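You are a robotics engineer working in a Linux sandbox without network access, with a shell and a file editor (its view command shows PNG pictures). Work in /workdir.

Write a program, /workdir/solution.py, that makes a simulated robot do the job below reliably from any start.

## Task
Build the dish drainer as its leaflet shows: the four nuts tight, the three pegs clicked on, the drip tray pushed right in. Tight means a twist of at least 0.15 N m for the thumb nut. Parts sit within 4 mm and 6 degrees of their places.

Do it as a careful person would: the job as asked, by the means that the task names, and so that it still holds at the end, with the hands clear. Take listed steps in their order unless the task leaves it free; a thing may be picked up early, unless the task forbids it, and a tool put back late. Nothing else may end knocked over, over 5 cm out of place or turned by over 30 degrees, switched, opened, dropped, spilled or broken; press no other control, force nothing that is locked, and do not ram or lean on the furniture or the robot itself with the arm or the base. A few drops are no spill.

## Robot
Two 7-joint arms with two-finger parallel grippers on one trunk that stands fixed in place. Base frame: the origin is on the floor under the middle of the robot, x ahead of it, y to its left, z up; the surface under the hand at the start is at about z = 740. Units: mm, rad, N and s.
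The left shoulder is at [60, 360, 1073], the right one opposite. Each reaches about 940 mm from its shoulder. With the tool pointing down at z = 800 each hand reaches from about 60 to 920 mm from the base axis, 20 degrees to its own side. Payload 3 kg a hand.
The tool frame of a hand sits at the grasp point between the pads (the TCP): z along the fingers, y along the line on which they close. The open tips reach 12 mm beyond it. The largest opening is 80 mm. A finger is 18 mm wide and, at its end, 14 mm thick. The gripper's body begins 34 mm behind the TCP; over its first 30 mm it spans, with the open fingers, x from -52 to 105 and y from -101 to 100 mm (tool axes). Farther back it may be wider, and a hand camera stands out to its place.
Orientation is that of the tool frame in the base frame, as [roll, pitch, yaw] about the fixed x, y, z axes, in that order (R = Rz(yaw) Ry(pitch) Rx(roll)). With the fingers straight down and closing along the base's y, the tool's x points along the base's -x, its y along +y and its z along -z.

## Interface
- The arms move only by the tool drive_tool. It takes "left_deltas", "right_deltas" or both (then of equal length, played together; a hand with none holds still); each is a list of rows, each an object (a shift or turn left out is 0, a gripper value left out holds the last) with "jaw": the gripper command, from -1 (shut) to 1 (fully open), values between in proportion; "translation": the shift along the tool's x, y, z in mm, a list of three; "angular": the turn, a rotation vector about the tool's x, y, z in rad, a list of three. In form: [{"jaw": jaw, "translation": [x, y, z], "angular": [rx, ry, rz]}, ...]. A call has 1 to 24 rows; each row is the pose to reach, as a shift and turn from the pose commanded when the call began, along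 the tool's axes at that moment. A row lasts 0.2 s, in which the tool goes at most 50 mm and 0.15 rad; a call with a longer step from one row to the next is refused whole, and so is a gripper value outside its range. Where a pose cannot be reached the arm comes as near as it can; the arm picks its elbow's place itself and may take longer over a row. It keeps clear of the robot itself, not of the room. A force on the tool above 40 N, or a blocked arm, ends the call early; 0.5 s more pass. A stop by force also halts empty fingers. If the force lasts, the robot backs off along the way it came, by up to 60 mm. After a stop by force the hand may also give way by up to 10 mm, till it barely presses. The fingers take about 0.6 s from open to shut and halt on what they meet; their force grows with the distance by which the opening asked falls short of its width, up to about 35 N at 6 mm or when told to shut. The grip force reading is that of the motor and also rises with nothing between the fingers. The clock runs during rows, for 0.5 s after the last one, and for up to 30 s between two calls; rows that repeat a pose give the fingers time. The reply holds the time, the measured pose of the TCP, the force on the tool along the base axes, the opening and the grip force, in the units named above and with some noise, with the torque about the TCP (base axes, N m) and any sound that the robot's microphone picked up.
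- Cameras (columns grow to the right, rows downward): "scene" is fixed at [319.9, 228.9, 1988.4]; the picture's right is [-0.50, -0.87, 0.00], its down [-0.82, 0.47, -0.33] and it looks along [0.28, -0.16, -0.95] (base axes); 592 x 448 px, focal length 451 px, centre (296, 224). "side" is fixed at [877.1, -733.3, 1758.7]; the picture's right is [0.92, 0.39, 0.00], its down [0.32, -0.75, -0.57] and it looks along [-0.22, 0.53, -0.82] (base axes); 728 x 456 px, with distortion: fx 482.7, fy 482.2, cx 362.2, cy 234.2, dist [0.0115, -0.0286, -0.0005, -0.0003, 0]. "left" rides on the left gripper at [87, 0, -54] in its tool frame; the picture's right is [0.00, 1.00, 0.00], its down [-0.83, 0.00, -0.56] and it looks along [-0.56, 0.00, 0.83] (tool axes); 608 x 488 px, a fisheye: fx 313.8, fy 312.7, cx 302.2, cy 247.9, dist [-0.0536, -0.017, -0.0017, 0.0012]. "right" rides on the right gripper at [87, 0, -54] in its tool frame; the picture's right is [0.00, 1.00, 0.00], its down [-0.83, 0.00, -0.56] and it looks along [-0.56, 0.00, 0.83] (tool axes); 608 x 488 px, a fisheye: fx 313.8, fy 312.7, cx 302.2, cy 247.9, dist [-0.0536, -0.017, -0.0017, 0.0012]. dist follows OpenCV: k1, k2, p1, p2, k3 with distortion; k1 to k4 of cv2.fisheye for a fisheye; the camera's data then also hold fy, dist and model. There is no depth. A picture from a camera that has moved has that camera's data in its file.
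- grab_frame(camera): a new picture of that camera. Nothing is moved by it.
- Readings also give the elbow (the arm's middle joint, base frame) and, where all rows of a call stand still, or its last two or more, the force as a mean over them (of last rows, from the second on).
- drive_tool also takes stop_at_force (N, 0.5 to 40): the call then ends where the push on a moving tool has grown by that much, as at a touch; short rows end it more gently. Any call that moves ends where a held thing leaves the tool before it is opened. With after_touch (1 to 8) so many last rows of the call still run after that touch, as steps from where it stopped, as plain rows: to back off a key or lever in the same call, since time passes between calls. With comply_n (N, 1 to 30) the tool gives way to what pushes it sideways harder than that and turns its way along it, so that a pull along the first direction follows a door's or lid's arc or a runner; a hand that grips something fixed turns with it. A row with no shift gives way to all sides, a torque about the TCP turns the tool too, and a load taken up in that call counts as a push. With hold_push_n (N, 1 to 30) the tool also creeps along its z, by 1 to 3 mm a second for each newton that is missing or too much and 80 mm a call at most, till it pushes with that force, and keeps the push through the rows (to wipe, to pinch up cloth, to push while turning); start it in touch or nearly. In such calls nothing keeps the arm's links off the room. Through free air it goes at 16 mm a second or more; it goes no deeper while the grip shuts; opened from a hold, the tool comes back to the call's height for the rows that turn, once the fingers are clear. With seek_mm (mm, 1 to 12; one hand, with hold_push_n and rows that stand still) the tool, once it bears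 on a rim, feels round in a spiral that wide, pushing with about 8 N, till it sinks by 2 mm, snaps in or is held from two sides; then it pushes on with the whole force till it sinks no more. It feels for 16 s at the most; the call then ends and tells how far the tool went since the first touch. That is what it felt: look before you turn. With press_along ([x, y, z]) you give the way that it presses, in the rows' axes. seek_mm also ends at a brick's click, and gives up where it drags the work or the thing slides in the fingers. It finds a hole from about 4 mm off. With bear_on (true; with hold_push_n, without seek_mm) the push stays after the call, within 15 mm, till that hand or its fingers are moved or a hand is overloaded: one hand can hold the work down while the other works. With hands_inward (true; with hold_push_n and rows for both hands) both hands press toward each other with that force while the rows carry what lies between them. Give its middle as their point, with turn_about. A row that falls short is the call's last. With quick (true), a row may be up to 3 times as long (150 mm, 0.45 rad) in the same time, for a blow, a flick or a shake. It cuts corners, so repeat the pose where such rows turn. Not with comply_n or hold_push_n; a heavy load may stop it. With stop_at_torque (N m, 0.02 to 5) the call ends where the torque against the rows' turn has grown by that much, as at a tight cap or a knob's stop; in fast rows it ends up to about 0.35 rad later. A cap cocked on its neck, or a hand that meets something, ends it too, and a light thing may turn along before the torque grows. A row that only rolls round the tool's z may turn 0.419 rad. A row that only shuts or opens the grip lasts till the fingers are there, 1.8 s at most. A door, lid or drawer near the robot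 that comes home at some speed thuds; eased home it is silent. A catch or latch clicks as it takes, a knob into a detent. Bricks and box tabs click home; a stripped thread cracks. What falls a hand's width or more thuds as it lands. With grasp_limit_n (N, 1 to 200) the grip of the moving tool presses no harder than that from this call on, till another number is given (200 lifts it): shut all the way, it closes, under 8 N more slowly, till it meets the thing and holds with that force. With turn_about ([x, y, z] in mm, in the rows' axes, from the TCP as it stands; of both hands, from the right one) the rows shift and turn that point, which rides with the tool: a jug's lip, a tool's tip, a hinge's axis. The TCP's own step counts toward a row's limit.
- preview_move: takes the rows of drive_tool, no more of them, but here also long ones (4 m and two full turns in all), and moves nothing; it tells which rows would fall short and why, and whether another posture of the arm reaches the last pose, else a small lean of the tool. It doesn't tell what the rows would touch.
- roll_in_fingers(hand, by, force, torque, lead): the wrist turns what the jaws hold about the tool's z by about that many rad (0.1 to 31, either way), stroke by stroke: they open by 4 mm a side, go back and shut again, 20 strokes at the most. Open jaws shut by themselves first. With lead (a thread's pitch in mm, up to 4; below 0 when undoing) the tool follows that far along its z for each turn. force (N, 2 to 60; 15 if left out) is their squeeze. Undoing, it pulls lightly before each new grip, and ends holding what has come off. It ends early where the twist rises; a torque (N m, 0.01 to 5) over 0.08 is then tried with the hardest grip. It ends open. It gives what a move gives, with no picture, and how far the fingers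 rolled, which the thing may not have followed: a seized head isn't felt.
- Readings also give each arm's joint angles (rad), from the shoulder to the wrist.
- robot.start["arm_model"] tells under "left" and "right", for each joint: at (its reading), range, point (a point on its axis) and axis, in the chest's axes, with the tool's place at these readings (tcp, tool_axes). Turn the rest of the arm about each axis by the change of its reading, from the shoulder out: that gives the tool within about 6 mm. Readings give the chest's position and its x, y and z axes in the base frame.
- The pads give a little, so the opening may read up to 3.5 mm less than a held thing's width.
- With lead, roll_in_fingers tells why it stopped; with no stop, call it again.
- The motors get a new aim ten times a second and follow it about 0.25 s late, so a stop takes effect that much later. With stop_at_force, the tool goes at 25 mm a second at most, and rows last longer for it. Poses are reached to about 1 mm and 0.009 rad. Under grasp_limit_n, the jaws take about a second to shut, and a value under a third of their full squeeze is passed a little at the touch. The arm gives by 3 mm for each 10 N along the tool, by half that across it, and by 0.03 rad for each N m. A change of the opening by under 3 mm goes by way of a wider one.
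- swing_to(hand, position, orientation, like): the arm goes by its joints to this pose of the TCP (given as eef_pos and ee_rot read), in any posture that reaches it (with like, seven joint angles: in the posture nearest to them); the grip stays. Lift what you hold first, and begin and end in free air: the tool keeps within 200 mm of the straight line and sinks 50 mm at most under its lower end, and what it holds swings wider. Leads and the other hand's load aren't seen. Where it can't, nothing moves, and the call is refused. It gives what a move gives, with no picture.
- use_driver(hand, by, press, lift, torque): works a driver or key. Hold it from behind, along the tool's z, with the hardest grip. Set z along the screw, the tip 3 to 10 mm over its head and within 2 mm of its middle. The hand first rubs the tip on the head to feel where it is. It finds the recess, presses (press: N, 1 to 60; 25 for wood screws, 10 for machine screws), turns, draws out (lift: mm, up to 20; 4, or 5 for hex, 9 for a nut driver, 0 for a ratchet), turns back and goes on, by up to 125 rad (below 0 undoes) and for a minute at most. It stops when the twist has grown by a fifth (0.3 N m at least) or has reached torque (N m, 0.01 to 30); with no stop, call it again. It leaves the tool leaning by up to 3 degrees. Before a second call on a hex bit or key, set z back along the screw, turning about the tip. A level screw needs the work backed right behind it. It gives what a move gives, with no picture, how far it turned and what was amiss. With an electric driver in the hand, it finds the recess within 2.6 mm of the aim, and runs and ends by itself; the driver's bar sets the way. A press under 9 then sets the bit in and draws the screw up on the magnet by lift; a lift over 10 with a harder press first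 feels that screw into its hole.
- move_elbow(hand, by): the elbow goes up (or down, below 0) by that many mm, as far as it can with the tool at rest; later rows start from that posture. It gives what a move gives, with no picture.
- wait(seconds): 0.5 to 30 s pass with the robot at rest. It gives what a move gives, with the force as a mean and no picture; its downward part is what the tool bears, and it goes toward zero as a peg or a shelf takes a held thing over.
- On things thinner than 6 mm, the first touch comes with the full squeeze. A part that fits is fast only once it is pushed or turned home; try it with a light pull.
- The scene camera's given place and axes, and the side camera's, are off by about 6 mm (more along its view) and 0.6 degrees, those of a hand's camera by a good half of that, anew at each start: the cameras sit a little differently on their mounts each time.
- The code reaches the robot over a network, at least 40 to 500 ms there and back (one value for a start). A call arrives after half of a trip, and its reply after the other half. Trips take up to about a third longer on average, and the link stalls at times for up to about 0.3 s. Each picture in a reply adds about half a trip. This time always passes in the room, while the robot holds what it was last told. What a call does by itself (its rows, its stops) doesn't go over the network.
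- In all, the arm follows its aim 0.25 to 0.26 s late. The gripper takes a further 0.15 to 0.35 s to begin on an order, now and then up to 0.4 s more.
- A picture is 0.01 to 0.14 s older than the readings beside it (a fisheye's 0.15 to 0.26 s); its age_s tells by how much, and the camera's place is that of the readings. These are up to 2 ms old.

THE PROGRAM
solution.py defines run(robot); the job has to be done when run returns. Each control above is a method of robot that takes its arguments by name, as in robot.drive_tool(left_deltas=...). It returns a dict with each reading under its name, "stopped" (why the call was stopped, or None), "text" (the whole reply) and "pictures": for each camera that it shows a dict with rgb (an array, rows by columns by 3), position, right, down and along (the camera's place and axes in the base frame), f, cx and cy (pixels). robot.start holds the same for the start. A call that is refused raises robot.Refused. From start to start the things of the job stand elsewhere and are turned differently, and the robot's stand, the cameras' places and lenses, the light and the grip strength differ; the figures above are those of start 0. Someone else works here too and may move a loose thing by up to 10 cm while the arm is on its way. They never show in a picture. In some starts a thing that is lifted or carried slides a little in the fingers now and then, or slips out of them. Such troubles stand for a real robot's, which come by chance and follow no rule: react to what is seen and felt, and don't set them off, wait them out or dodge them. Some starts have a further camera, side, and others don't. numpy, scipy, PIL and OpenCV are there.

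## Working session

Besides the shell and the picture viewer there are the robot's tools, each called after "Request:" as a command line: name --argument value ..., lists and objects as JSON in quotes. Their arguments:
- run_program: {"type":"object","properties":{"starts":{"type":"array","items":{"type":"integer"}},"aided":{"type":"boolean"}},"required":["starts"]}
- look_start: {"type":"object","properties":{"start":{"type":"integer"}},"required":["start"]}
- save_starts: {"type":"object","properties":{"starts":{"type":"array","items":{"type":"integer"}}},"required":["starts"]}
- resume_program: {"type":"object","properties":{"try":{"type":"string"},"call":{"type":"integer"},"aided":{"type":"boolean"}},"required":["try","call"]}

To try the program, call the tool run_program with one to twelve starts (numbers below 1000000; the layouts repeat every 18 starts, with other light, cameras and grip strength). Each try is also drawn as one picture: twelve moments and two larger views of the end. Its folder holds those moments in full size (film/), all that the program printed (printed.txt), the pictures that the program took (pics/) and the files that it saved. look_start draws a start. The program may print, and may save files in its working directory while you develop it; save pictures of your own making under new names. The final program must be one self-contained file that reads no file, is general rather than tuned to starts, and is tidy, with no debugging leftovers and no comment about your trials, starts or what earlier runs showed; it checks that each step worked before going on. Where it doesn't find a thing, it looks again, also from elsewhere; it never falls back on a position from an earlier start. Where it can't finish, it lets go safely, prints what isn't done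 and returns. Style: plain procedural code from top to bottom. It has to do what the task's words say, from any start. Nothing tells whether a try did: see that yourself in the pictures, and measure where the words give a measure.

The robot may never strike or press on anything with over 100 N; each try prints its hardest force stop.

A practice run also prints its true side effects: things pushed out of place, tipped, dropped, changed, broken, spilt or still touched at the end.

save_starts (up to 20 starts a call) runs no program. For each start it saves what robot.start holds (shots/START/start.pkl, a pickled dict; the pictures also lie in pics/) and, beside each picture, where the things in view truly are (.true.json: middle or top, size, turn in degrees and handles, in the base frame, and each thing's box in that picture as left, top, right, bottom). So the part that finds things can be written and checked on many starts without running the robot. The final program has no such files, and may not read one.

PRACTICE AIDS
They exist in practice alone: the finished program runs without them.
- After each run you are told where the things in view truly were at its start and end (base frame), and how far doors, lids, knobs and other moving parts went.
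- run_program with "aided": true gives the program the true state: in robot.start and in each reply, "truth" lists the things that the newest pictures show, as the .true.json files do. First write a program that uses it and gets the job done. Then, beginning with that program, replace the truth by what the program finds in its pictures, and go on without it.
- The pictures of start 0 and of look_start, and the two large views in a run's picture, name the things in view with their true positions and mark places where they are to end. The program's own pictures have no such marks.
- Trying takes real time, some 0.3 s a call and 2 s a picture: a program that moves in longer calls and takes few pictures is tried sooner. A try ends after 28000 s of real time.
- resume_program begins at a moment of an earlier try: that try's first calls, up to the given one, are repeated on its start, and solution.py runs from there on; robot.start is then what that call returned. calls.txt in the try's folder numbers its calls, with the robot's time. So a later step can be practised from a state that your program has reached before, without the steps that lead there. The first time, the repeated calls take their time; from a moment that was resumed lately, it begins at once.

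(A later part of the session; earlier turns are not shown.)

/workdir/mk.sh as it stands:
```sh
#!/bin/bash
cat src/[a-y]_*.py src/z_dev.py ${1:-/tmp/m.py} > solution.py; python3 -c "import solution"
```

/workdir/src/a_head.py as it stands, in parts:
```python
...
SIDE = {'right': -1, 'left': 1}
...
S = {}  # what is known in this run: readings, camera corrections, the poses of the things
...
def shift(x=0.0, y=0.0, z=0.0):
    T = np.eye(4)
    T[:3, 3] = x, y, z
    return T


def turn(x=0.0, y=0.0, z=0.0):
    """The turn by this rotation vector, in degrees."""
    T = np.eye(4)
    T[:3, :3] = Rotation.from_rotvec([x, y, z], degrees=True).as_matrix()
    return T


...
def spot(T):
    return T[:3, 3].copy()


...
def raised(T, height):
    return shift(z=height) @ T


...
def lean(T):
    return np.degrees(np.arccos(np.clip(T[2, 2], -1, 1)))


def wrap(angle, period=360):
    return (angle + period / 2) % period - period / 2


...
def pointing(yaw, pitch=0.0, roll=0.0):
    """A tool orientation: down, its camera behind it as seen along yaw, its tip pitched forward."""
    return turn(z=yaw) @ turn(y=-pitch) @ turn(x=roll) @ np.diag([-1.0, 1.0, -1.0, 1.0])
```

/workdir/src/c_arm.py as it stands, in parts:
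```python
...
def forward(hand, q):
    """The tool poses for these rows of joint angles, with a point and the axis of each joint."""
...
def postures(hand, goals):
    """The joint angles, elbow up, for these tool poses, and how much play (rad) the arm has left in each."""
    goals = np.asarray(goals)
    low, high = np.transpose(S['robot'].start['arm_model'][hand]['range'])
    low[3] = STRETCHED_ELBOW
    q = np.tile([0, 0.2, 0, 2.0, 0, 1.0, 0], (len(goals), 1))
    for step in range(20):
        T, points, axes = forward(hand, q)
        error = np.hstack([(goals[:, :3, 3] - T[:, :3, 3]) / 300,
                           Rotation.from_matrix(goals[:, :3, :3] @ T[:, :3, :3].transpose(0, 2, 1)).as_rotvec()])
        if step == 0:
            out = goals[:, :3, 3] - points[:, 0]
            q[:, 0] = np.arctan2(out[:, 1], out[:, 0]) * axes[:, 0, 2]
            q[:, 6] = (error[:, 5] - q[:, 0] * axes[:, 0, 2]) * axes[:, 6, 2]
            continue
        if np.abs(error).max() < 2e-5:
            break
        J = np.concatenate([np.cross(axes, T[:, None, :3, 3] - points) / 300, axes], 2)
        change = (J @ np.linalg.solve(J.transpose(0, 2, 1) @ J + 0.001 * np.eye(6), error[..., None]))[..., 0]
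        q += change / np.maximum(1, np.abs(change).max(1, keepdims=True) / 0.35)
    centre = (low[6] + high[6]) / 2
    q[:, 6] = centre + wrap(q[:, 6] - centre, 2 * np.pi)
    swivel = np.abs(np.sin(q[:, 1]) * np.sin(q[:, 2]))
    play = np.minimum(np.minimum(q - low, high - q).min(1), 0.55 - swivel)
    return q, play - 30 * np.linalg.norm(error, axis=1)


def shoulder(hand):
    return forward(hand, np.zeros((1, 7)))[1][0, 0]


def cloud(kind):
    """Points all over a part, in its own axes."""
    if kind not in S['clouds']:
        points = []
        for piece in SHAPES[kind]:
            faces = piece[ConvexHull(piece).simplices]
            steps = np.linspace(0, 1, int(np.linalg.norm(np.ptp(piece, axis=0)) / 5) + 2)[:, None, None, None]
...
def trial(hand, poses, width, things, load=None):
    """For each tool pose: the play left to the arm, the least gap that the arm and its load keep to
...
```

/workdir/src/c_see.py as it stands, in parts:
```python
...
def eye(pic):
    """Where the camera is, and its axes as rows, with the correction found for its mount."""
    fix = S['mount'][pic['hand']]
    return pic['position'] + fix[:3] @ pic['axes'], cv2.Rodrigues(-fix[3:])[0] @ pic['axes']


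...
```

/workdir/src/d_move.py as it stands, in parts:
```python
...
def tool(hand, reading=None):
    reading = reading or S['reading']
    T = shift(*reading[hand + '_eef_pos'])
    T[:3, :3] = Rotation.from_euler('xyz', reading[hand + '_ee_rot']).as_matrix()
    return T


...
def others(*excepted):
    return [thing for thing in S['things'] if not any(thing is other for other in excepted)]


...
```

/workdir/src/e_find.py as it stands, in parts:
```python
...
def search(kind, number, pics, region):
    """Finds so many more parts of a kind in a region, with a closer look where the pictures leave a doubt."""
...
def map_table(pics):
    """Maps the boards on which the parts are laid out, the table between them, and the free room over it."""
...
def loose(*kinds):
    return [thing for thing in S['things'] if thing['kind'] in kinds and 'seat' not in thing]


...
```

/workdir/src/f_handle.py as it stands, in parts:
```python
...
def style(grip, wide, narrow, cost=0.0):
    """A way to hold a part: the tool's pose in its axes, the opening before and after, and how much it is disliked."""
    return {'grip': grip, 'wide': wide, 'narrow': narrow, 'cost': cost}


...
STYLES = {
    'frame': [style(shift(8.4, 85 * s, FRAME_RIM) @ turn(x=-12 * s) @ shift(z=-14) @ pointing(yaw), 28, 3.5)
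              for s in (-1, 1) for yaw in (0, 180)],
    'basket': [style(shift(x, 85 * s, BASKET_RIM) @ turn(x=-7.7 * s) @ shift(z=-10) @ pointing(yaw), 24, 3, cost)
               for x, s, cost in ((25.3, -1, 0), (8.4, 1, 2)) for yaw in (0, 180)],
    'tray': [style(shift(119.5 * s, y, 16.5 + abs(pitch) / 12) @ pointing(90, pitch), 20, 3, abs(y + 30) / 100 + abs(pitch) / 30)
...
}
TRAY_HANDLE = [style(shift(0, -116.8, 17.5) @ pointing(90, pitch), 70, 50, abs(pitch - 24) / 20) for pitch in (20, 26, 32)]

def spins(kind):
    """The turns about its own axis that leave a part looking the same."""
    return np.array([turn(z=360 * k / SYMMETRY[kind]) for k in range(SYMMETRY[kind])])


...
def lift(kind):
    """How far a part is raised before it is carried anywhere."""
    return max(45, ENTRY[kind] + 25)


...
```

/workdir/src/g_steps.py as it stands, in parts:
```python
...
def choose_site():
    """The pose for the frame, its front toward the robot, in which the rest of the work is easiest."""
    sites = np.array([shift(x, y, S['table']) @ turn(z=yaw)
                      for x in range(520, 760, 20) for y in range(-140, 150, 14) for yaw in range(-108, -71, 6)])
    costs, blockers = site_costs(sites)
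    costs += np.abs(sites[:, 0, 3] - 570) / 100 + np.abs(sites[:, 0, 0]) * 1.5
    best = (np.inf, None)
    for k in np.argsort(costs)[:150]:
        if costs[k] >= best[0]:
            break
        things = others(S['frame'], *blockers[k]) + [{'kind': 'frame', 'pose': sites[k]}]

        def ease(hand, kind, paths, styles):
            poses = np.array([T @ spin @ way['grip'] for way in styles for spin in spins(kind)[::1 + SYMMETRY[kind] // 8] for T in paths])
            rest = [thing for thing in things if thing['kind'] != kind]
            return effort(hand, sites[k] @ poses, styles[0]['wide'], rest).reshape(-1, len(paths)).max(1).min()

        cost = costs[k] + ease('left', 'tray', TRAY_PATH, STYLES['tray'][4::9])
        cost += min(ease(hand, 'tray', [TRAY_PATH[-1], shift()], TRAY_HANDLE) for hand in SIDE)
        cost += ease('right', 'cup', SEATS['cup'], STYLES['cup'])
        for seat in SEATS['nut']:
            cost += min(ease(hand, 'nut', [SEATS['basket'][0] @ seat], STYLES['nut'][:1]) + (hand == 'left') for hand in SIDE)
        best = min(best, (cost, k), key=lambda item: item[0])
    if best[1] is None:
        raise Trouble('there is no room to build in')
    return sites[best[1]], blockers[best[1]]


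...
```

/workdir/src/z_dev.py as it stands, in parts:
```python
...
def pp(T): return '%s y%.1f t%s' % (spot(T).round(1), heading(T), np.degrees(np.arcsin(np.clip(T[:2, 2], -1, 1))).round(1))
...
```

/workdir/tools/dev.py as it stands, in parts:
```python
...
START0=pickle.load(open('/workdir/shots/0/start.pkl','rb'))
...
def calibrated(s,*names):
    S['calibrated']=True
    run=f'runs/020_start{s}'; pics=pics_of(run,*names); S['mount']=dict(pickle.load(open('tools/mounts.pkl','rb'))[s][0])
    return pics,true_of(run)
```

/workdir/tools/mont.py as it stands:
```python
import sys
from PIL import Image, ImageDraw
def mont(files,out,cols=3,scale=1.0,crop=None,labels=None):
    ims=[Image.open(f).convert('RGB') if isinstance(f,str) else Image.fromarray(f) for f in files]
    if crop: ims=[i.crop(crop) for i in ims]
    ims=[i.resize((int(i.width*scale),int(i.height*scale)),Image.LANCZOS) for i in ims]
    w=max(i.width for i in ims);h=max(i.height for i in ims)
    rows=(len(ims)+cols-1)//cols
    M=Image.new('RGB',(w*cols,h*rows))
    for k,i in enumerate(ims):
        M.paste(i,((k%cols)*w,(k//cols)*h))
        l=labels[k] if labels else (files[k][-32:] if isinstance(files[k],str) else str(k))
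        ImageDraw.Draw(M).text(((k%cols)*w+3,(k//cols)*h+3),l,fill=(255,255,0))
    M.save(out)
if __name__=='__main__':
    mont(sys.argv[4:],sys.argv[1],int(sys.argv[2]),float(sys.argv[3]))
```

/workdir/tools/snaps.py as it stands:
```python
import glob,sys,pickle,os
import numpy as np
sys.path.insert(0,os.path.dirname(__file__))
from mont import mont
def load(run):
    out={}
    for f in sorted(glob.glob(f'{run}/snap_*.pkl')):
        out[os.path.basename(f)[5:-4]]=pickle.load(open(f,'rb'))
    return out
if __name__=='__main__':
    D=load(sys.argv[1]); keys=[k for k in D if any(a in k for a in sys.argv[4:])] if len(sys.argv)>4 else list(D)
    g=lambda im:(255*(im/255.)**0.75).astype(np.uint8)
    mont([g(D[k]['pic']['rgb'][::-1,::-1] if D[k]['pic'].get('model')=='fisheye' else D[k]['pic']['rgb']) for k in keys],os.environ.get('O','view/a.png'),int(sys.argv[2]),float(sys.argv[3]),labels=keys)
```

```bash
cd /workdir; cat > /tmp/t2.py <<'E'
import sys; sys.path.insert(0,'/workdir/tools')
from dev import *
for F in (shift(560,28,740)@turn(z=-78),shift(559,-39,740)@turn(z=-90)):
 for w in TRAY_HANDLE[:2]:
  for h in SIDE:
    P=np.array([F@shift(y=y)@w['grip']@shift(z=z) for y,z in((-135,0),(-135,-50),(0,0))])
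    q,pl=postures(h,P)
    print(h,pl,*q)
E
python3 /tmp/t2.py | cut -c1-190; grep -h "joint\|travel" runs/011_start12/printed.txt | head -5 | cut -c1-200; python3 - <<'E'
import pickle,glob
for f in sorted(glob.glob('/workdir/runs/011_start12/snap_*behind*')):
    d=pickle.load(open(f,'rb')); r=d['read']; print(r['left_eef_pos'],r['left_ee_rot'],r['left_joint angles'],r['left_elbow'])
E
```

```text
right [ 0.04 -0.08  0.3 ] [ 1.82  0.69 -0.93  2.59 -1.06 -0.31  1.94] [ 1.24  0.26 -0.4   2.62 -1.51  0.11  2.15] [ 1.18  0.62 -0.44  2.37 -0.49 -0.1   1.13]
left [-0.06 -0.03  0.33] [ 1.38  0.48 -0.39  2.46 -0.91  0.19  2.14] [ 1.26  0.3  -0.23  2.52 -0.9   0.34  2.1 ] [ 1.14  0.58 -0.4   2.32 -0.7   0.12  1.72]
right [ 0.18 -0.17  0.13] [ 1.35  0.47 -0.45  2.44 -2.06  0.13 -3.47] [ 1.18  0.24 -0.28  2.61 -1.79  0.23 -3.82] [ 1.43  0.72 -0.69  2.39 -0.59 -0.24  1.34]
left [-0.26 -0.23  0.07] [ 1.42  0.49 -0.4   2.43 -1.12  0.28 -3.91] [ 1.3   0.32 -0.23  2.5  -1.08  0.42  2.31] [ 1.28  0.62 -0.54  2.3  -0.95  0.12  2.01]
right [-0.13 -0.15  0.25] [ 1.58  0.53 -0.72  2.53 -1.54 -0.05 -3.78] [ 1.12  0.21 -0.24  2.67 -1.37  0.22  2.23] [ 1.23  0.59 -0.55  2.43 -0.7  -0.08  1.49]
left [0.08 0.08 0.33] [ 1.49  0.52 -0.49  2.45 -0.93  0.09  2.  ] [ 1.33  0.32 -0.3   2.52 -0.98  0.25  1.99] [ 1.18  0.62 -0.38  2.26 -0.61  0.08  1.48]
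right [ 0.09 -0.17  0.05] [ 1.38  0.44 -0.48  2.52 -1.77  0.18 -3.56] [ 1.12  0.21 -0.18  2.66 -1.56  0.33 -3.82] [ 1.5   0.74 -0.83  2.4  -0.96 -0.21  1.87]
left [-0.25 -0.18  0.21] [ 1.57  0.54 -0.55  2.41 -1.23  0.14  2.32] [ 1.37  0.33 -0.31  2.5  -1.22  0.32  2.26] [ 1.36  0.68 -0.57  2.25 -0.82  0.02  1.76]
   travel left [393.65 467.87 804.5 ] elbow [ 172.55  397.15 1377.43] [181.3, 375.8, 1377.6] 
   travel left [348.92  80.88 780.67] elbow [ 181.7   243.47 1352.88] [190.1, 252.8, 1352.9] 
   travel left [297.56 -38.55 796.  ] elbow [ 126.31  185.71 1341.21] [118.1, 179.5, 1337.1] 
   travel left [479.6  -38.69 881.35] elbow [ 185.47  230.06 1345.2 ] [174.1, 219.1, 1346.7] 
[298.9, -39.3, 755.7] [3.138, 0.347, 3.14] [1.623, 0.546, -0.576, 2.491, -0.709, 0.042, 1.843] [91.4, 134.1, 1310.4]
```

```bash
cd /workdir; python3 - <<'E'
p='src/c_arm.py'; s=open(p).read()
i=s.index("    for step in range(20):"); j=s.index("    swivel = ")
s=s[:i]+'''    centre = (low[6] + high[6]) / 2
    for step in range(16):
        T, points, axes = forward(hand, q)
        error = np.hstack([(goals[:, :3, 3] - T[:, :3, 3]) / 300,
                           Rotation.from_matrix(goals[:, :3, :3] @ T[:, :3, :3].transpose(0, 2, 1)).as_rotvec()])
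        if step == 0:
            out = goals[:, :3, 3] - points[:, 0]
            q[:, 0] = np.arctan2(out[:, 1], out[:, 0]) * axes[:, 0, 2]
            q[:, 6] = (error[:, 5] - q[:, 0] * axes[:, 0, 2]) * axes[:, 6, 2]
            continue
        J = np.concatenate([np.cross(axes, T[:, None, :3, 3] - points) / 300, axes], 2)
        relief = (np.maximum(low + 0.5 - q, 0) - np.maximum(q - high + 0.5, 0)) * 0.6 * (6 < step < 13)
        rest = error[..., None] - J.transpose(0, 2, 1) @ relief[..., None]
        change = relief + (J @ np.linalg.solve(J.transpose(0, 2, 1) @ J + 0.001 * np.eye(6), rest))[..., 0]
        q += change / np.maximum(1, np.abs(change).max(1, keepdims=True) / 0.35)
        q[:, 6] = centre + wrap(q[:, 6] - centre, 2 * np.pi)
'''+s[j:]
open(p,'w').write(s)
E
./mk.sh /tmp/m0.py; python3 /tmp/t2.py | cut -c1-190; cat > /tmp/t3.py <<'E'
import sys; sys.path.insert(0,'/workdir/tools')
from dev import *
rows=[]
for f in glob.glob('runs/0[12]*/snap_*.pkl'):
    d=pickle.load(open(f,'rb')); h=d['pic']['hand']; r=d['read']
    rows.append((h,tool(h,r),r[h+'_joint angles'],f))
for h in SIDE:
    rr=[r for r in rows if r[0]==h]; q,pl=postures(h,[r[1] for r in rr]); real=np.array([r[2] for r in rr])
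    low,high=np.transpose(START0['arm_model'][h]['range']); rp=np.minimum(real-low,high-real).min(1)
    print(h,len(rr),'dq7',np.percentile(np.abs(q-real)[:,6],[50,90,99,100]))
    for k in np.argsort(np.minimum(pl,rp))[:6]: print('  ',pl[k].round(2),rp[k].round(2),q[k],real[k],rr[k][3][5:])
E
python3 /tmp/t3.py
```

```text
right [ 0.11 -0.07  0.3 ] [ 1.77  0.63 -0.84  2.65 -0.75 -0.27  1.63] [ 1.3   0.26 -0.45  2.62 -1.5   0.1   2.15] [ 1.18  0.62 -0.44  2.37 -0.49 -0.1   1.13]
left [0.26 0.09 0.31] [ 1.67  0.55 -0.6   2.51 -0.44  0.1   1.79] [ 1.54  0.33 -0.49  2.54 -0.72  0.28  1.98] [ 1.21  0.6  -0.45  2.33 -0.57  0.1   1.62]
right [ 0.24 -0.15  0.13] [ 1.56  0.55 -0.63  2.39 -2.21  0.02 -3.23] [ 1.29  0.25 -0.39  2.6  -1.79  0.2  -3.8 ] [ 1.43  0.72 -0.68  2.39 -0.58 -0.24  1.34]
left [-0.18 -0.14  0.17] [ 1.12  0.46 -0.11  2.41 -1.28  0.39 -3.82] [ 1.6   0.35 -0.52  2.52 -0.93  0.34  2.22] [ 1.45  0.68 -0.66  2.35 -0.56  0.04  1.71]
right [-0.13 -0.14  0.25] [ 1.58  0.52 -0.72  2.53 -1.54 -0.05 -3.78] [ 1.24  0.22 -0.36  2.67 -1.34  0.2   2.21] [ 1.23  0.59 -0.55  2.43 -0.7  -0.08  1.49]
left [0.25 0.2  0.33] [ 1.66  0.56 -0.61  2.5  -0.55  0.02  1.7 ] [ 1.57  0.35 -0.52  2.54 -0.81  0.19  1.88] [ 1.18  0.62 -0.38  2.26 -0.61  0.08  1.48]
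right [ 0.14 -0.17  0.08] [ 1.55  0.49 -0.64  2.5  -1.78  0.1  -3.51] [ 1.12  0.21 -0.18  2.66 -1.56  0.33 -3.82] [ 1.5   0.72 -0.79  2.45 -0.69 -0.21  1.62]
left [ 0.12 -0.11  0.18] [ 1.88  0.65 -0.78  2.51 -0.6  -0.02  1.85] [ 1.63  0.36 -0.56  2.51 -1.1   0.24  2.18] [ 1.42  0.7  -0.61  2.28 -0.64 -0.01  1.62]
right 188 dq7 [0.04 0.15 0.28 0.44]
   0.12 0.12 [ 0.15 -0.   -0.03  2.92  0.57  0.36  0.62] [ 0.29  0.   -0.16  2.92  0.58  0.36  0.62] 020_start4/snap_016_close0_nut.pkl
   0.12 0.12 [ 0.16 -0.01 -0.02  2.91  0.41  0.41 -2.68] [ 0.29 -0.01 -0.14  2.91  0.4   0.41 -2.67] 020_start4/snap_017_close0_nut.pkl
   0.13 0.58 [ 0.07  1.09 -0.    0.83 -0.01  1.01 -3.07] [-0.16  1.15  0.5   0.81 -0.52  1.06 -2.91] 020_start15/snap_016_close0_cup.pkl
   0.14 0.14 [-0.26  0.   -0.    2.9  -0.01  0.24 -1.83] [-0.35  0.    0.09  2.9  -0.01  0.24 -1.83] 016_start12/snap_006_nut.pkl
   0.14 0.14 [-0.11 -0.01  0.01  2.9  -0.07  0.69 -3.18] [-0.16 -0.01  0.06  2.9  -0.07  0.68 -3.18] 020_start5/snap_016_close0_nut.pkl
   0.14 0.14 [ 0.03  0.03 -0.    2.9   0.02  0.42  0.01] [0.03 0.03 0.01 2.9  0.02 0.42 0.01] 020_start11/snap_017_close1_nut.pkl
left 114 dq7 [0.03 0.26 0.91 1.48]
   -0.13 0.0 [ 0.04 -0.51  0.01  3.16 -0.05  0.55 -1.38] [-0.93 -1.72  1.55  3.03  1.51  1.74 -2.29] 010_start12/snap_002_held.pkl
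   -0.12 0.01 [ 0.17 -0.49  0.    3.16 -0.03  0.54 -1.27] [-0.8  -1.72  1.57  3.03  1.52  1.75 -2.17] 010_start12/snap_003_low.pkl
   -0.12 0.0 [ 0.05 -0.71  0.01  3.16 -0.04  0.75 -1.36] [-0.94 -1.72  1.38  3.03  1.34  1.75 -2.28] 010_start12/snap_001_pre.pkl
   -0.05 0.05 [ 0.19 -0.82  0.    3.09 -0.02  0.94 -1.28] [-0.78 -1.48  1.14  2.99  1.07  1.58 -2.12] 010_start12/snap_004_after.pkl
   0.26 0.17 [ 0.71  0.36 -0.09  1.92  0.3   0.8   1.81] [0.42 0.36 0.22 1.92 0.15 0.78 1.91] 020_start1/snap_013_calib_left.pkl
   0.18 0.18 [-0.31  0.12  0.    2.86  0.    0.15 -0.34] [ 0.06  0.13 -0.3   2.85  0.25  0.16 -0.52] 011_start12/snap_002_held.pkl
```

```bash
cd /workdir; python3 - <<'E'
p='src/f_handle.py'; s=open(p).read()
s=s.replace('''TRAY_HANDLE = [style(shift(0, -116.8, 17.5) @ pointing(90, pitch), 70, 50, abs(pitch - 24) / 20) for pitch in (20, 26, 32)]''',
'''TRAY_HANDLE = [style(shift(0, -117.5, 18) @ pointing(yaw, pitch), 70, 50) for yaw, pitch in ((90, 22), (90, 30), (270, -14), (270, -24))]''')
open(p,'w').write(s)
p='src/g_steps.py'; s=open(p).read()
s=s.replace("for x in range(520, 760, 20) for y in range(-140, 150, 14) for yaw in range(-108, -71, 6)","for x in range(520, 760, 25) for y in range(-140, 150, 14) for yaw in range(-108, -71, 9)")
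s=s.replace("np.argsort(costs)[:150]","np.argsort(costs)[:40]")
s=s.replace("        best = min(best, (cost, k), key=lambda item: item[0])","        best = min(best, (cost, k), key=lambda item: item[0])\n        S.get('dbg') and print(pp(sites[k]), costs[k], cost)")
open(p,'w').write(s)
E
./mk.sh /tmp/m0.py; export OMP_NUM_THREADS=1 OPENBLAS_NUM_THREADS=1
(timeout 550 python3 -m cProfile -o /tmp/prof tools/fake.py 1 2>&1 | grep -v "regard\|drainer \|lowered\|on seat\|located\|roll st\|heard" | cut -c1-200 | head -90; python3 -c "
import pstats; pstats.Stats('/tmp/prof').sort_stats('cumtime').print_stats('solution',14)" | tail -18 | cut -c1-150)
```

```text
###### 1
   0.0 #0  == <lambda>
   0.0 #0  == place_frame
   0.0 #0  site [570.  14. 740.] y-81.0 t[0. 0.] []
  22.9 #7  closed right frame cost 0.2 pitch 12 w 3.5 path 0
  47.7 #15  == fit_tray
  67.1 #21  closed left tray cost 0.9 pitch 0 w 3 path 0
 116.8 #36  closed right tray cost 1.4 pitch 14 w 50 path 0
 138.5 #43  == mount cup
 155.0 #48  closed right cup cost 1.9 pitch 28 w 56 path 0
 191.1 #59  == mount post
 204.8 #64  closed right post cost 1.4 pitch 0 w 12 path 3
 232.7 #73  == mount post
 248.4 #78  closed right post cost 0.1 pitch 0 w 12 path 1
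 273.2 #86  == mount post
 291.2 #92  closed right post cost 0.8 pitch 0 w 12 path 1
 316.6 #100  == mount post
 332.1 #105  closed right post cost 0.7 pitch 0 w 12 path 0
 362.4 #114  == mount basket
 386.3 #121  closed left basket cost 0.3 pitch 8 w 3 path 0
 416.7 #131  == fit_nut
 440.2 #138  closed right nut cost 4.5 pitch 15 w 25 path 1
 469.3 #149  closed right nut cost 1.2 pitch 0 w 25 path 0
 538.4 #170  tight True turned 42.2 twist 0.30 [ 675.85 -110.98  939.5 ] [-0.8 -0.1 -0.5]
 542.2 #172  == fit_nut
 564.9 #179  closed left nut cost 2.6 pitch 0 w 25 path 0
 646.4 #204  tight True turned 41.8 twist 0.30 [632.05 165.57 939.5 ] [ 0.  -0.3 -1.2]
 650.2 #206  == fit_nut
 680.2 #214  closed right nut cost 2.9 pitch 0 w 25 path 1
 755.5 #237  tight True turned 38.2 twist 0.30 [ 507.95 -137.57  939.5 ] [-0.8 -0.1 -0.5]
 759.3 #239  == fit_nut
 772.6 #244  closed right nut cost 6.6 pitch 0 w 25 path 0
 853.2 #268  tight True turned 40.2 twist 0.30 [464.15 138.98 939.5 ] [-0.8 -0.1 -0.5]
 857.0 #270  == mount peg
 873.7 #275  closed right peg cost 0.1 pitch 0 w 12 path 0
 888.2 #280  clicked True [ 0.   0.  -4.3] y-0.0 t[-0. -0.] [-0.8 -0.1 -0.5]
 892.0 #282  == mount peg
 910.7 #287  closed right peg cost 0.1 pitch 0 w 12 path 1
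 924.0 #292  clicked True [-0.  -0.  -4.3] y-0.0 t[-0.  0.] [-0.8 -0.1 -0.5]
 927.8 #294  == mount peg
 944.1 #299  closed right peg cost 0.1 pitch 0 w 12 path 0
 958.2 #304  clicked True [-0.  -0.  -4.3] y-0.0 t[-0. -0.] [-0.8 -0.1 -0.5]
 962.0 #306  == fit_tray
 970.2 #308  == inspect
###### cpu 131.245112657547 sim 1028.8000000000006

   ncalls  tottime  percall  cumtime  percall filename:lineno(function)
        1    0.000    0.000  129.953  129.953 /workdir/solution.py:1518(build)
     1321    9.585    0.007   90.594    0.069 /workdir/solution.py:292(trial)
  535/263    0.009    0.000   87.580    0.333 /workdir/solution.py:1570(g)
       13    0.001    0.000   83.681    6.437 /workdir/solution.py:1382(mount)
       15    0.001    0.000   65.225    4.348 /workdir/solution.py:1102(take)
       13    0.000    0.000   57.270    4.405 /workdir/solution.py:1365(fetch)
       34    0.148    0.004   56.652    1.666 /workdir/solution.py:701(views)
     1893   11.298    0.006   55.274    0.029 /workdir/solution.py:216(postures)
  107/100    0.011    0.000   51.527    0.515 /workdir/solution.py:647(travel)
      107    0.119    0.001   43.477    0.406 /workdir/solution.py:603(route)
      879    0.064    0.000   42.274    0.048 /workdir/solution.py:318(effort)
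        4    0.002    0.001   35.651    8.913 /workdir/solution.py:1435(fit_nut)
       16    0.000    0.000   32.422    2.026 /workdir/solution.py:967(locate)
       17    0.018    0.001   26.050    1.532 /workdir/solution.py:1050(plan)
```

```bash
cd /workdir; export OMP_NUM_THREADS=1 OPENBLAS_NUM_THREADS=1
(timeout 570 python3 -u tools/fake.py 0 2 4 5 7 > /tmp/dry_a.txt 2>&1 &  timeout 570 python3 -u tools/fake.py 10 9 13 15 16 11 > /tmp/dry_b.txt 2>&1; wait)
cat > tools/drysum.py <<'E'
import sys,re
for f in sys.argv[1:]:
    out=''
    for l in open(f):
        if l.startswith('###### cpu'): out+=' '+l[7:16]+'\n'
        elif l.startswith('######'): out+='\n'+l.strip()
        elif ' site ' in l: out+=' site'+l.split('site')[1].rstrip().replace('t[0. 0.]','')+'\n  '
        elif 'closed' in l:
            w=l.split('closed')[1].split(); out+='%s%s %s%s, '%(w[0][0].upper(),w[1],w[3],'' if w[5]=='0' else '/p'+w[5])
        elif re.search('SETBACK|PLAY|FAILED|Error|set aside|File',l): out+='['+l.strip()[:130]+'] '
    print(out)
E
python3 tools/drysum.py /tmp/dry_a.txt /tmp/dry_b.txt
```

```text
###### 0 site [670.  28. 740.] y-90.0  ['nut']
  [0.0 #0  set aside nut] Rnut 2.3, Rframe 0.2/p12, Ltray 0.4, Rtray 1.3/p14, Rcup 4.9, Rpost 1.5/p42, Rpost 0.4/p15, Rpost 1.6/p42, Rpost 1.4/p42, Lbasket 0.3/p8, Rnut 2.2, Rnut 6.4, Rnut 2.2, Rnut 4.9/p30, Lnut 1.1, Rpeg 0.1, Rpeg 0.1, Rpeg 0.1,  cpu 109.6

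###### 2 site [670. -14. 740.] y-90.0  ['nut', 'peg']
  [0.0 #0  set aside nut] Rnut 2.3, [34.0 #12  set aside peg] Rpeg 0.0, Rframe 0.3/p12, Ltray 0.4, Rtray 1.3/p14, [210.8 #68  set aside peg] Rpeg 0.0, [SETBACK the cup had to be given room first] [246.8 #82  set aside peg] Rpeg 0.0, [SETBACK the cup had to be given room first] [282.0 #96  set aside peg] Rpeg 0.0, [SETBACK the cup had to be given room first] [FAILED 2]  cpu 55.67

###### 4 site [620.   0. 740.] y-90.0  []
  Rframe 0.2/p12, Rtray 0.6, Rtray 1.3/p14, Rcup 7.3/p28, Rpost 1.4, Rpost 0.1, Rpost 0.8, Rpost 0.8/p30, Lbasket 0.3/p8, Lnut 2.4, Rnut 5.6, Rnut 3.2, [767.1 #235  set aside peg] Rpeg 0.2, [SETBACK the nut had to be given room first] [808.9 #249  set aside peg] Rpeg 0.0, [SETBACK the nut had to be given room first] [849.1 #263  set aside peg] Rpeg 0.0, [SETBACK the nut had to be given room first] [FAILED 4]  cpu 138.2

###### 5 site [570. -14. 740.] y-90.0  ['nut']
  [0.0 #0  set aside nut] Lnut 2.7, Rframe 0.3/p12, Ltray 1.1, Rtray 1.3/p14, Rcup 6.8/p15, Rpost 1.4, Rpost 0.1, Rpost 0.8, Rpost 0.2, Lbasket 0.3/p8, Lnut 4.9/p30, Rnut 0.9, Rnut 3.4, Lnut 2.4, [875.1 #265  set aside peg] Rpeg 0.2, [SETBACK the nut had to be given room first] [922.6 #280  set aside peg] Rpeg 0.3, [SETBACK the nut had to be given room first] [967.3 #295  set aside peg] Rpeg 0.2, [SETBACK the nut had to be given room first] [FAILED 5]  cpu 156.4

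###### 7 site [570.  70. 740.] y-90.0  []
  Lframe 0.3/p12, Ltray 1.3, Rtray 1.3/p14, [167.5 #49  set aside peg] Rpeg 0.1, [SETBACK the cup had to be given room first] [205.5 #63  set aside peg] Rpeg 0.0, [SETBACK the cup had to be given room first] [241.7 #77  set aside peg] Rpeg 0.0, [SETBACK the cup had to be given room first] [FAILED 7]  cpu 37.65


###### 10 site [570. 126. 740.] y-90.0  ['peg']
  [0.0 #0  set aside peg] [SETBACK the peg cannot be moved to a free place]  site [570. 126. 740.] y-90.0  ['peg']
  [13.6 #4  set aside peg] [SETBACK the peg cannot be moved to a free place]  site [570. 126. 740.] y-90.0  ['peg']
  [21.3 #7  set aside peg] [SETBACK the peg cannot be moved to a free place] [FAILED 10]  cpu 50.69

###### 9 site [645.  42. 740.] y-99.0  []
  Lframe 0.4/p12, Ltray 2.0/p18, Rtray 1.3/p14, Rcup 0.3, Rpost 1.4, Rpost 0.1, Rpost 0.5, Rpost 2.4/p42, Lbasket 0.3/p8, Lnut 2.4, Lnut 2.4, Rnut 4.8/p15, Rnut 1.1, [821.6 #252  set aside peg] Rpeg 0.4/p15, [SETBACK the nut had to be given room first] [864.7 #267  set aside peg] Rpeg 0.4/p15, [SETBACK the nut had to be given room first] [909.4 #282  set aside peg] Rpeg 0.2, [SETBACK the nut had to be given room first] [FAILED 9]  cpu 127.4

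###### 13 site [520.  56. 740.] y-90.0  ['peg']
  [0.0 #0  set aside peg] Rpeg 0.0, Rframe 0.2/p12, Ltray 2.0/p18, Rtray 1.3/p14, Rcup 1.0/p15, Rpost 1.4, Rpost 0.1, Rpost 0.8, Rpost 0.6/p15, Lbasket 0.3/p8, Lnut 2.4, Rnut 9.1/p30, Lnut 0.9, Lnut 2.4, Lnut 2.4, Lpeg 0.3, Rpeg 0.5/p15, Rpeg 0.1,  cpu 132.5

###### 15 site [570.  42. 740.] y-90.0  []
  Rframe 0.1/p12, Ltray 0.4, Rtray 1.3/p14, [147.1 #45  set aside peg] Rpeg 0.0, [SETBACK the cup had to be given room first] [185.9 #59  set aside peg] Rpeg 0.0, [SETBACK the cup had to be given room first] [225.1 #73  set aside peg] Rpeg 0.0, [SETBACK the cup had to be given room first] [FAILED 15]  cpu 57.78

###### 16 site [595. -70. 740.] y-81.0  ['nut', 'peg']
  [0.0 #0  set aside nut] Rnut 3.3, [37.3 #13  set aside peg] Rpeg 0.1, Rframe 0.3/p12, Ltray 0.4, Ltray 1.5/p14, Rcup 8.4, Rpost 1.4, Rpost 0.1, Rpost 0.6, [SETBACK there is no free way for the right hand] Rpost 0.6, [SETBACK there is no free way for the right hand] Rpost 0.6, [SETBACK there is no free way for the right hand] [FAILED 16]  cpu 59.38

###### 11 site [570. -98. 740.] y-90.0  ['nut']
  [0.0 #0  set aside nut] Rnut 2.4, Rframe 0.2/p12, Ltray 0.4, Ltray 1.5/p14, Rcup 2.5, Rpost 1.4, Rpost 0.1, Rpost 0.5, Rpost 0.2, Lbasket 0.3/p8, Rnut 4.5/p15, Rnut 1.1, Rnut 3.3, Rnut 5.4, Rnut 2.2, Rpeg 0.5/p15, Rpeg 0.5/p15, Rpeg 0.1,  cpu 98.14
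```

```bash
cd /workdir; cat > tools/why.py <<'E'
from dev import *
def setup(st):
    pics,things=calibrated(st,'survey','calib')
    S.update(things=things,frame=things[0],load=None,hand=R,floor=740); map_table(pics)
    S['things']+=[{'kind':'holder','pose':t['pose']} for t in loose('post')]
    for t in loose('nut','peg'): t['pose']=shift(*spot(t['pose']))
def why(thing,styles=None,top=4,hands=SIDE):
    rows=[]; kind=thing['kind']
    for w in styles or STYLES[kind]:
        for h in hands:
            P=thing['pose']@spins(kind)@w['grip']
            r=np.array([trial(h,T,w['wide'],others(thing)) for T in (P,P@shift(z=-50),raised(P,lift(kind)))])
            for k in range(len(P)):
                play,gap,out=r[:,0,k].min(),r[:,1,k].min(),r[:,2,k].max()
                rows.append((max(0.05-play,0)*100+max(2-gap,0)*(play>-.2)+(6*max(.35-play,0)+3*max(1-gap/20,0)**2+out/20+w['cost'])/100,h,180-lean(w['grip']),np.degrees(np.arctan2(-P[k][1,0],-P[k][0,0])),P[k][:3,2].round(2),r[:,:,k].T.round(2).tolist()))
    print(kind,pp(thing['pose']))
    for r in sorted(rows,key=lambda r:r[0])[:top]: print('   %.3f %s pitch %.0f yaw %.0f'%r[:4],*r[4:])
if __name__=='__main__':
    for a in sys.argv[2:]:
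        setup(int(a))
        for t in loose(sys.argv[1]):
            if sys.argv[1]=='cup' or np.linalg.norm(spot(t['pose'])[:2]-[60,-360])<300: print(a,end=' '); why(t,top=3,hands=[R])
E
python3 tools/why.py cup 2 7 15 4 5 16 0 & python3 tools/why.py nut 4 5 7 9 13 1 > /tmp/o.txt; wait; cat /tmp/o.txt
```

```text
2 cup [ 937. -462.  748.] y73.0 t[0. 0.]
   2.057 right pitch 40 yaw -17 [ 0.61 -0.19 -0.77] [[0.27, 0.41, 0.38], [0.0, 0.0, 9.55], [24.0, 15.0, 24.0]]
   2.057 right pitch 40 yaw 163 [ 0.61 -0.19 -0.77] [[0.27, 0.43, 0.38], [0.0, 0.0, 9.55], [24.0, 15.0, 24.0]]
   10.148 right pitch 28 yaw 163 [ 0.45 -0.14 -0.88] [[-0.03, 0.36, 0.1], [0.0, 0.0, 17.46], [27.0, 21.0, 27.0]]
7 cup [851. -31. 740.] y-1.0 t[0. 0.]
   221.074 right pitch 40 yaw -91 [ 0.01  0.64 -0.77] [[-2.16, -0.33, -1.17], [0.0, 0.0, 0.0], [0.0, 0.0, 0.0]]
   223.182 right pitch 40 yaw 89 [ 0.01  0.64 -0.77] [[-2.18, -0.33, -1.17], [0.0, 0.0, 0.0], [0.0, 0.0, 0.0]]
   276.637 right pitch 28 yaw -91 [ 0.01  0.47 -0.88] [[-2.71, -0.98, -2.21], [0.0, 0.0, 0.0], [0.0, 0.0, 0.0]]
15 cup [ 893. -305.  740.] y-88.0 t[0. 0.]
   2.049 right pitch 15 yaw 2 [ 0.26  0.01 -0.97] [[0.24, 0.4, 0.28], [0.0, 12.15, 14.19], [18.0, 6.0, 18.0]]
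   2.078 right pitch 15 yaw -178 [ 0.26  0.01 -0.97] [[0.24, 0.4, 0.28], [0.0, 0.0, 18.51], [75.0, 60.0, 75.0]]
   12.591 right pitch 28 yaw -178 [ 0.47  0.02 -0.88] [[0.53, 0.53, 0.53], [-10.49, 0.0, 6.87], [54.0, 33.0, 54.0]]
4 cup [ 889. -438.  740.] y136.0 t[0. 0.]
   0.070 right pitch 28 yaw 46 [ 0.33  0.34 -0.88] [[0.28, 0.41, 0.33], [12.65, 12.65, 23.67], [108.0, 93.54, 108.0]]
   0.071 right pitch 40 yaw -134 [ 0.45  0.46 -0.77] [[0.33, 0.35, 0.39], [12.65, 12.66, 20.81], [100.18, 111.0, 100.18]]
   0.074 right pitch 40 yaw 46 [ 0.45  0.46 -0.77] [[0.27, 0.32, 0.34], [12.65, 12.66, 20.81], [100.18, 111.0, 100.18]]
5 cup [ 846. -327.  740.] y127.0 t[0. 0.]
   0.066 right pitch 15 yaw 37 [ 0.21  0.16 -0.97] [[0.5, 0.51, 0.51], [23.86, 16.01, 36.31], [123.0, 114.0, 123.0]]
   0.074 right pitch 0 yaw 37 [ 0.  0. -1.] [[0.24, 0.25, 0.24], [39.02, 44.79, 55.31], [135.0, 135.0, 135.0]]
   0.088 right pitch 28 yaw -143 [ 0.37  0.28 -0.88] [[0.13, 0.15, 0.07], [13.64, 13.65, 49.8], [123.0, 105.0, 123.0]]
16 cup [ 423. -633.  740.] y79.0 t[0. 0.]
   0.078 right pitch 0 yaw -11 [ 0.  0. -1.] [[0.49, 0.48, 0.49], [113.0, 163.0, 190.0], [156.0, 156.0, 156.0]]
   0.083 right pitch 15 yaw -11 [ 0.25 -0.05 -0.97] [[0.4, 0.33, 0.35], [101.03, 149.33, 178.03], [156.0, 153.0, 156.0]]
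   0.083 right pitch 28 yaw 169 [ 0.46 -0.09 -0.88] [[0.39, 0.4, 0.39], [97.91, 142.05, 172.14], [153.0, 147.0, 153.0]]
0 cup [ 637. -522.  740.] y-84.0 t[0. 0.]
   0.047 right pitch 0 yaw 6 [ 0.  0. -1.] [[0.55, 0.55, 0.55], [33.86, 163.0, 190.0], [93.0, 93.0, 93.0]]
   0.049 right pitch 15 yaw 6 [-0.26 -0.03 -0.97] [[0.54, 0.55, 0.55], [33.31, 152.47, 181.18], [90.0, 90.0, 90.0]]
   0.052 right pitch 15 yaw 6 [ 0.26  0.03 -0.97] [[0.5, 0.52, 0.53], [34.48, 149.33, 178.03], [96.0, 96.0, 96.0]]
4 nut [ 353. -311.  737.] y0.0 t[0. 0.]
   22.439 right pitch 15 yaw 15 [-0.25 -0.07 -0.97] [[0.22, 0.22, 0.18], [-20.28, 39.67, 44.59], [0.0, 0.0, 0.0]]
   22.439 right pitch 15 yaw -165 [-0.25 -0.07 -0.97] [[0.22, 0.22, 0.18], [-20.28, 39.67, 44.59], [0.0, 0.0, 0.0]]
   22.439 right pitch 15 yaw -0 [-0.26  0.   -0.97] [[0.22, 0.22, 0.18], [-20.28, 55.72, 64.87], [0.0, 0.0, 0.0]]
5 nut [ 304. -345.  748.] y0.0 t[0. 0.]
   0.049 right pitch 30 yaw 15 [-0.48 -0.13 -0.87] [[0.23, 0.28, 0.2], [6.8, 53.3, 45.89], [0.0, 0.0, 0.0]]
   0.050 right pitch 30 yaw 30 [-0.43 -0.25 -0.87] [[0.22, 0.26, 0.19], [6.8, 42.07, 63.31], [0.0, 0.0, 0.0]]
   0.052 right pitch 30 yaw 45 [-0.35 -0.35 -0.87] [[0.2, 0.22, 0.16], [6.8, 42.61, 50.76], [0.0, 0.0, 0.0]]
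5 nut [ 287. -390.  738.] y0.0 t[0. 0.]
   25.198 right pitch 15 yaw -135 [ 0.18  0.18 -0.97] [[0.12, -0.2, -0.18], [-17.28, 0.0, 2.74], [0.0, 0.0, 0.0]]
   25.288 right pitch 15 yaw 120 [ 0.13 -0.22 -0.97] [[0.12, -0.2, -0.18], [-17.28, 0.0, 2.78], [0.0, 0.0, 0.0]]
   25.364 right pitch 15 yaw 45 [ 0.18  0.18 -0.97] [[0.12, -0.2, -0.18], [-17.28, 0.0, 2.74], [0.0, 0.0, 0.0]]
7 nut [ 284. -253.  740.] y0.0 t[0. 0.]
   14.846 right pitch 15 yaw 30 [-0.22 -0.13 -0.97] [[0.08, 0.07, 0.04], [-11.28, 38.99, 34.97], [0.0, 0.0, 0.0]]
   14.852 right pitch 15 yaw -150 [-0.22 -0.13 -0.97] [[0.08, 0.07, 0.04], [-11.28, 38.99, 34.97], [0.0, 0.0, 0.0]]
   14.954 right pitch 15 yaw 15 [-0.25 -0.07 -0.97] [[0.08, 0.07, 0.03], [-11.28, 32.98, 36.29], [0.0, 0.0, 0.0]]
7 nut [ 289. -314.  740.] y0.0 t[0. 0.]
   19.228 right pitch 15 yaw 15 [-0.25 -0.07 -0.97] [[0.04, 0.03, -0.01], [-11.28, 34.87, 30.86], [0.0, 0.0, 0.0]]
   19.233 right pitch 15 yaw -165 [-0.25 -0.07 -0.97] [[0.04, 0.03, -0.01], [-11.28, 34.87, 33.3], [0.0, 0.0, 0.0]]
   19.338 right pitch 30 yaw 15 [-0.48 -0.13 -0.87] [[0.21, 0.25, 0.18], [-17.2, 10.73, 23.14], [0.0, 0.0, 0.0]]
7 nut [ 295. -427.  740.] y0.0 t[0. 0.]
   0.086 right pitch 30 yaw 45 [-0.35 -0.35 -0.87] [[0.19, 0.17, 0.12], [6.8, 8.15, 30.65], [63.0, 45.0, 63.0]]
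   0.088 right pitch 30 yaw 60 [-0.25 -0.43 -0.87] [[0.16, 0.12, 0.08], [6.8, 6.96, 27.32], [63.0, 39.0, 63.0]]
   0.093 right pitch 30 yaw 30 [-0.43 -0.25 -0.87] [[0.21, 0.22, 0.15], [6.8, 6.17, 28.64], [78.0, 66.0, 78.0]]
9 nut [ 282. -205.  740.] y0.0 t[0. 0.]
   0.043 right pitch 15 yaw -0 [-0.26  0.   -0.97] [[0.14, 0.12, 0.09], [12.72, 54.47, 55.39], [0.0, 0.0, 0.0]]
   0.043 right pitch 15 yaw 180 [-0.26  0.   -0.97] [[0.14, 0.12, 0.09], [12.72, 31.17, 43.36], [0.0, 0.0, 0.0]]
   0.044 right pitch 15 yaw -15 [-0.25  0.07 -0.97] [[0.15, 0.1, 0.08], [12.72, 59.09, 55.58], [0.0, 0.0, 0.0]]
9 nut [ 307. -353.  739.] y0.0 t[0. 0.]
   18.119 right pitch 15 yaw -0 [-0.26  0.   -0.97] [[0.08, 0.07, 0.03], [-14.28, 34.0, 36.65], [0.0, 0.0, 0.0]]
   18.125 right pitch 15 yaw 180 [-0.26  0.   -0.97] [[0.08, 0.07, 0.03], [-14.28, 16.71, 10.39], [0.0, 0.0, 0.0]]
   18.321 right pitch 15 yaw 15 [-0.25 -0.07 -0.97] [[0.08, 0.07, 0.03], [-14.28, 37.05, 35.06], [0.0, 0.0, 0.0]]
9 nut [ 340. -421.  748.] y0.0 t[0. 0.]
   0.044 right pitch 15 yaw 45 [-0.18 -0.18 -0.97] [[0.17, 0.12, 0.1], [11.05, 33.81, 30.07], [0.0, 0.0, 0.0]]
   0.059 right pitch 15 yaw -150 [-0.22 -0.13 -0.97] [[0.18, 0.15, 0.12], [5.0, 32.02, 25.63], [9.0, 6.0, 9.0]]
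   0.060 right pitch 15 yaw 15 [-0.25 -0.07 -0.97] [[0.18, 0.17, 0.14], [6.17, 29.93, 29.6], [18.0, 12.0, 18.0]]
13 nut [ 330. -244.  748.] y0.0 t[0. 0.]
   0.039 right pitch 15 yaw -150 [-0.22 -0.13 -0.97] [[0.2, 0.21, 0.17], [12.72, 37.61, 31.74], [0.0, 0.0, 0.0]]
   0.042 right pitch 15 yaw 30 [-0.22 -0.13 -0.97] [[0.2, 0.21, 0.17], [10.17, 32.44, 30.11], [0.0, 0.0, 0.0]]
   0.042 right pitch 15 yaw -30 [-0.22  0.13 -0.97] [[0.19, 0.15, 0.13], [11.64, 33.29, 30.73], [0.0, 0.0, 0.0]]
13 nut [ 271. -261.  740.] y0.0 t[0. 0.]
   0.053 right pitch 30 yaw 60 [-0.25 -0.43 -0.87] [[0.19, 0.21, 0.14], [6.8, 19.2, 33.62], [0.0, 0.0, 0.0]]
   0.056 right pitch 30 yaw -30 [-0.43  0.25 -0.87] [[0.17, 0.16, 0.1], [6.8, 19.01, 33.49], [0.0, 0.0, 0.0]]
   0.060 right pitch 30 yaw 45 [-0.35 -0.35 -0.87] [[0.2, 0.24, 0.16], [3.21, 22.23, 41.73], [0.0, 0.0, 0.0]]
13 nut [ 326. -441.  740.] y0.0 t[0. 0.]
   0.088 right pitch 30 yaw 45 [-0.35 -0.35 -0.87] [[0.27, 0.26, 0.21], [6.8, 37.54, 60.04], [78.0, 60.0, 78.0]]
   0.089 right pitch 15 yaw 45 [-0.18 -0.18 -0.97] [[0.17, 0.1, 0.09], [12.72, 65.83, 73.92], [90.0, 81.0, 90.0]]
   0.089 right pitch 30 yaw 60 [-0.25 -0.43 -0.87] [[0.24, 0.2, 0.17], [6.8, 35.75, 58.23], [75.0, 54.0, 75.0]]
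1 nut [ 331. -300.  740.] y0.0 t[0. 0.]
   0.041 right pitch 15 yaw 15 [-0.25 -0.07 -0.97] [[0.16, 0.16, 0.12], [12.72, 50.94, 60.46], [0.0, 0.0, 0.0]]
   0.041 right pitch 15 yaw -165 [-0.25 -0.07 -0.97] [[0.16, 0.16, 0.12], [12.72, 46.91, 57.73], [0.0, 0.0, 0.0]]
   0.041 right pitch 15 yaw -0 [-0.26  0.   -0.97] [[0.16, 0.16, 0.12], [12.72, 44.9, 53.71], [0.0, 0.0, 0.0]]
```

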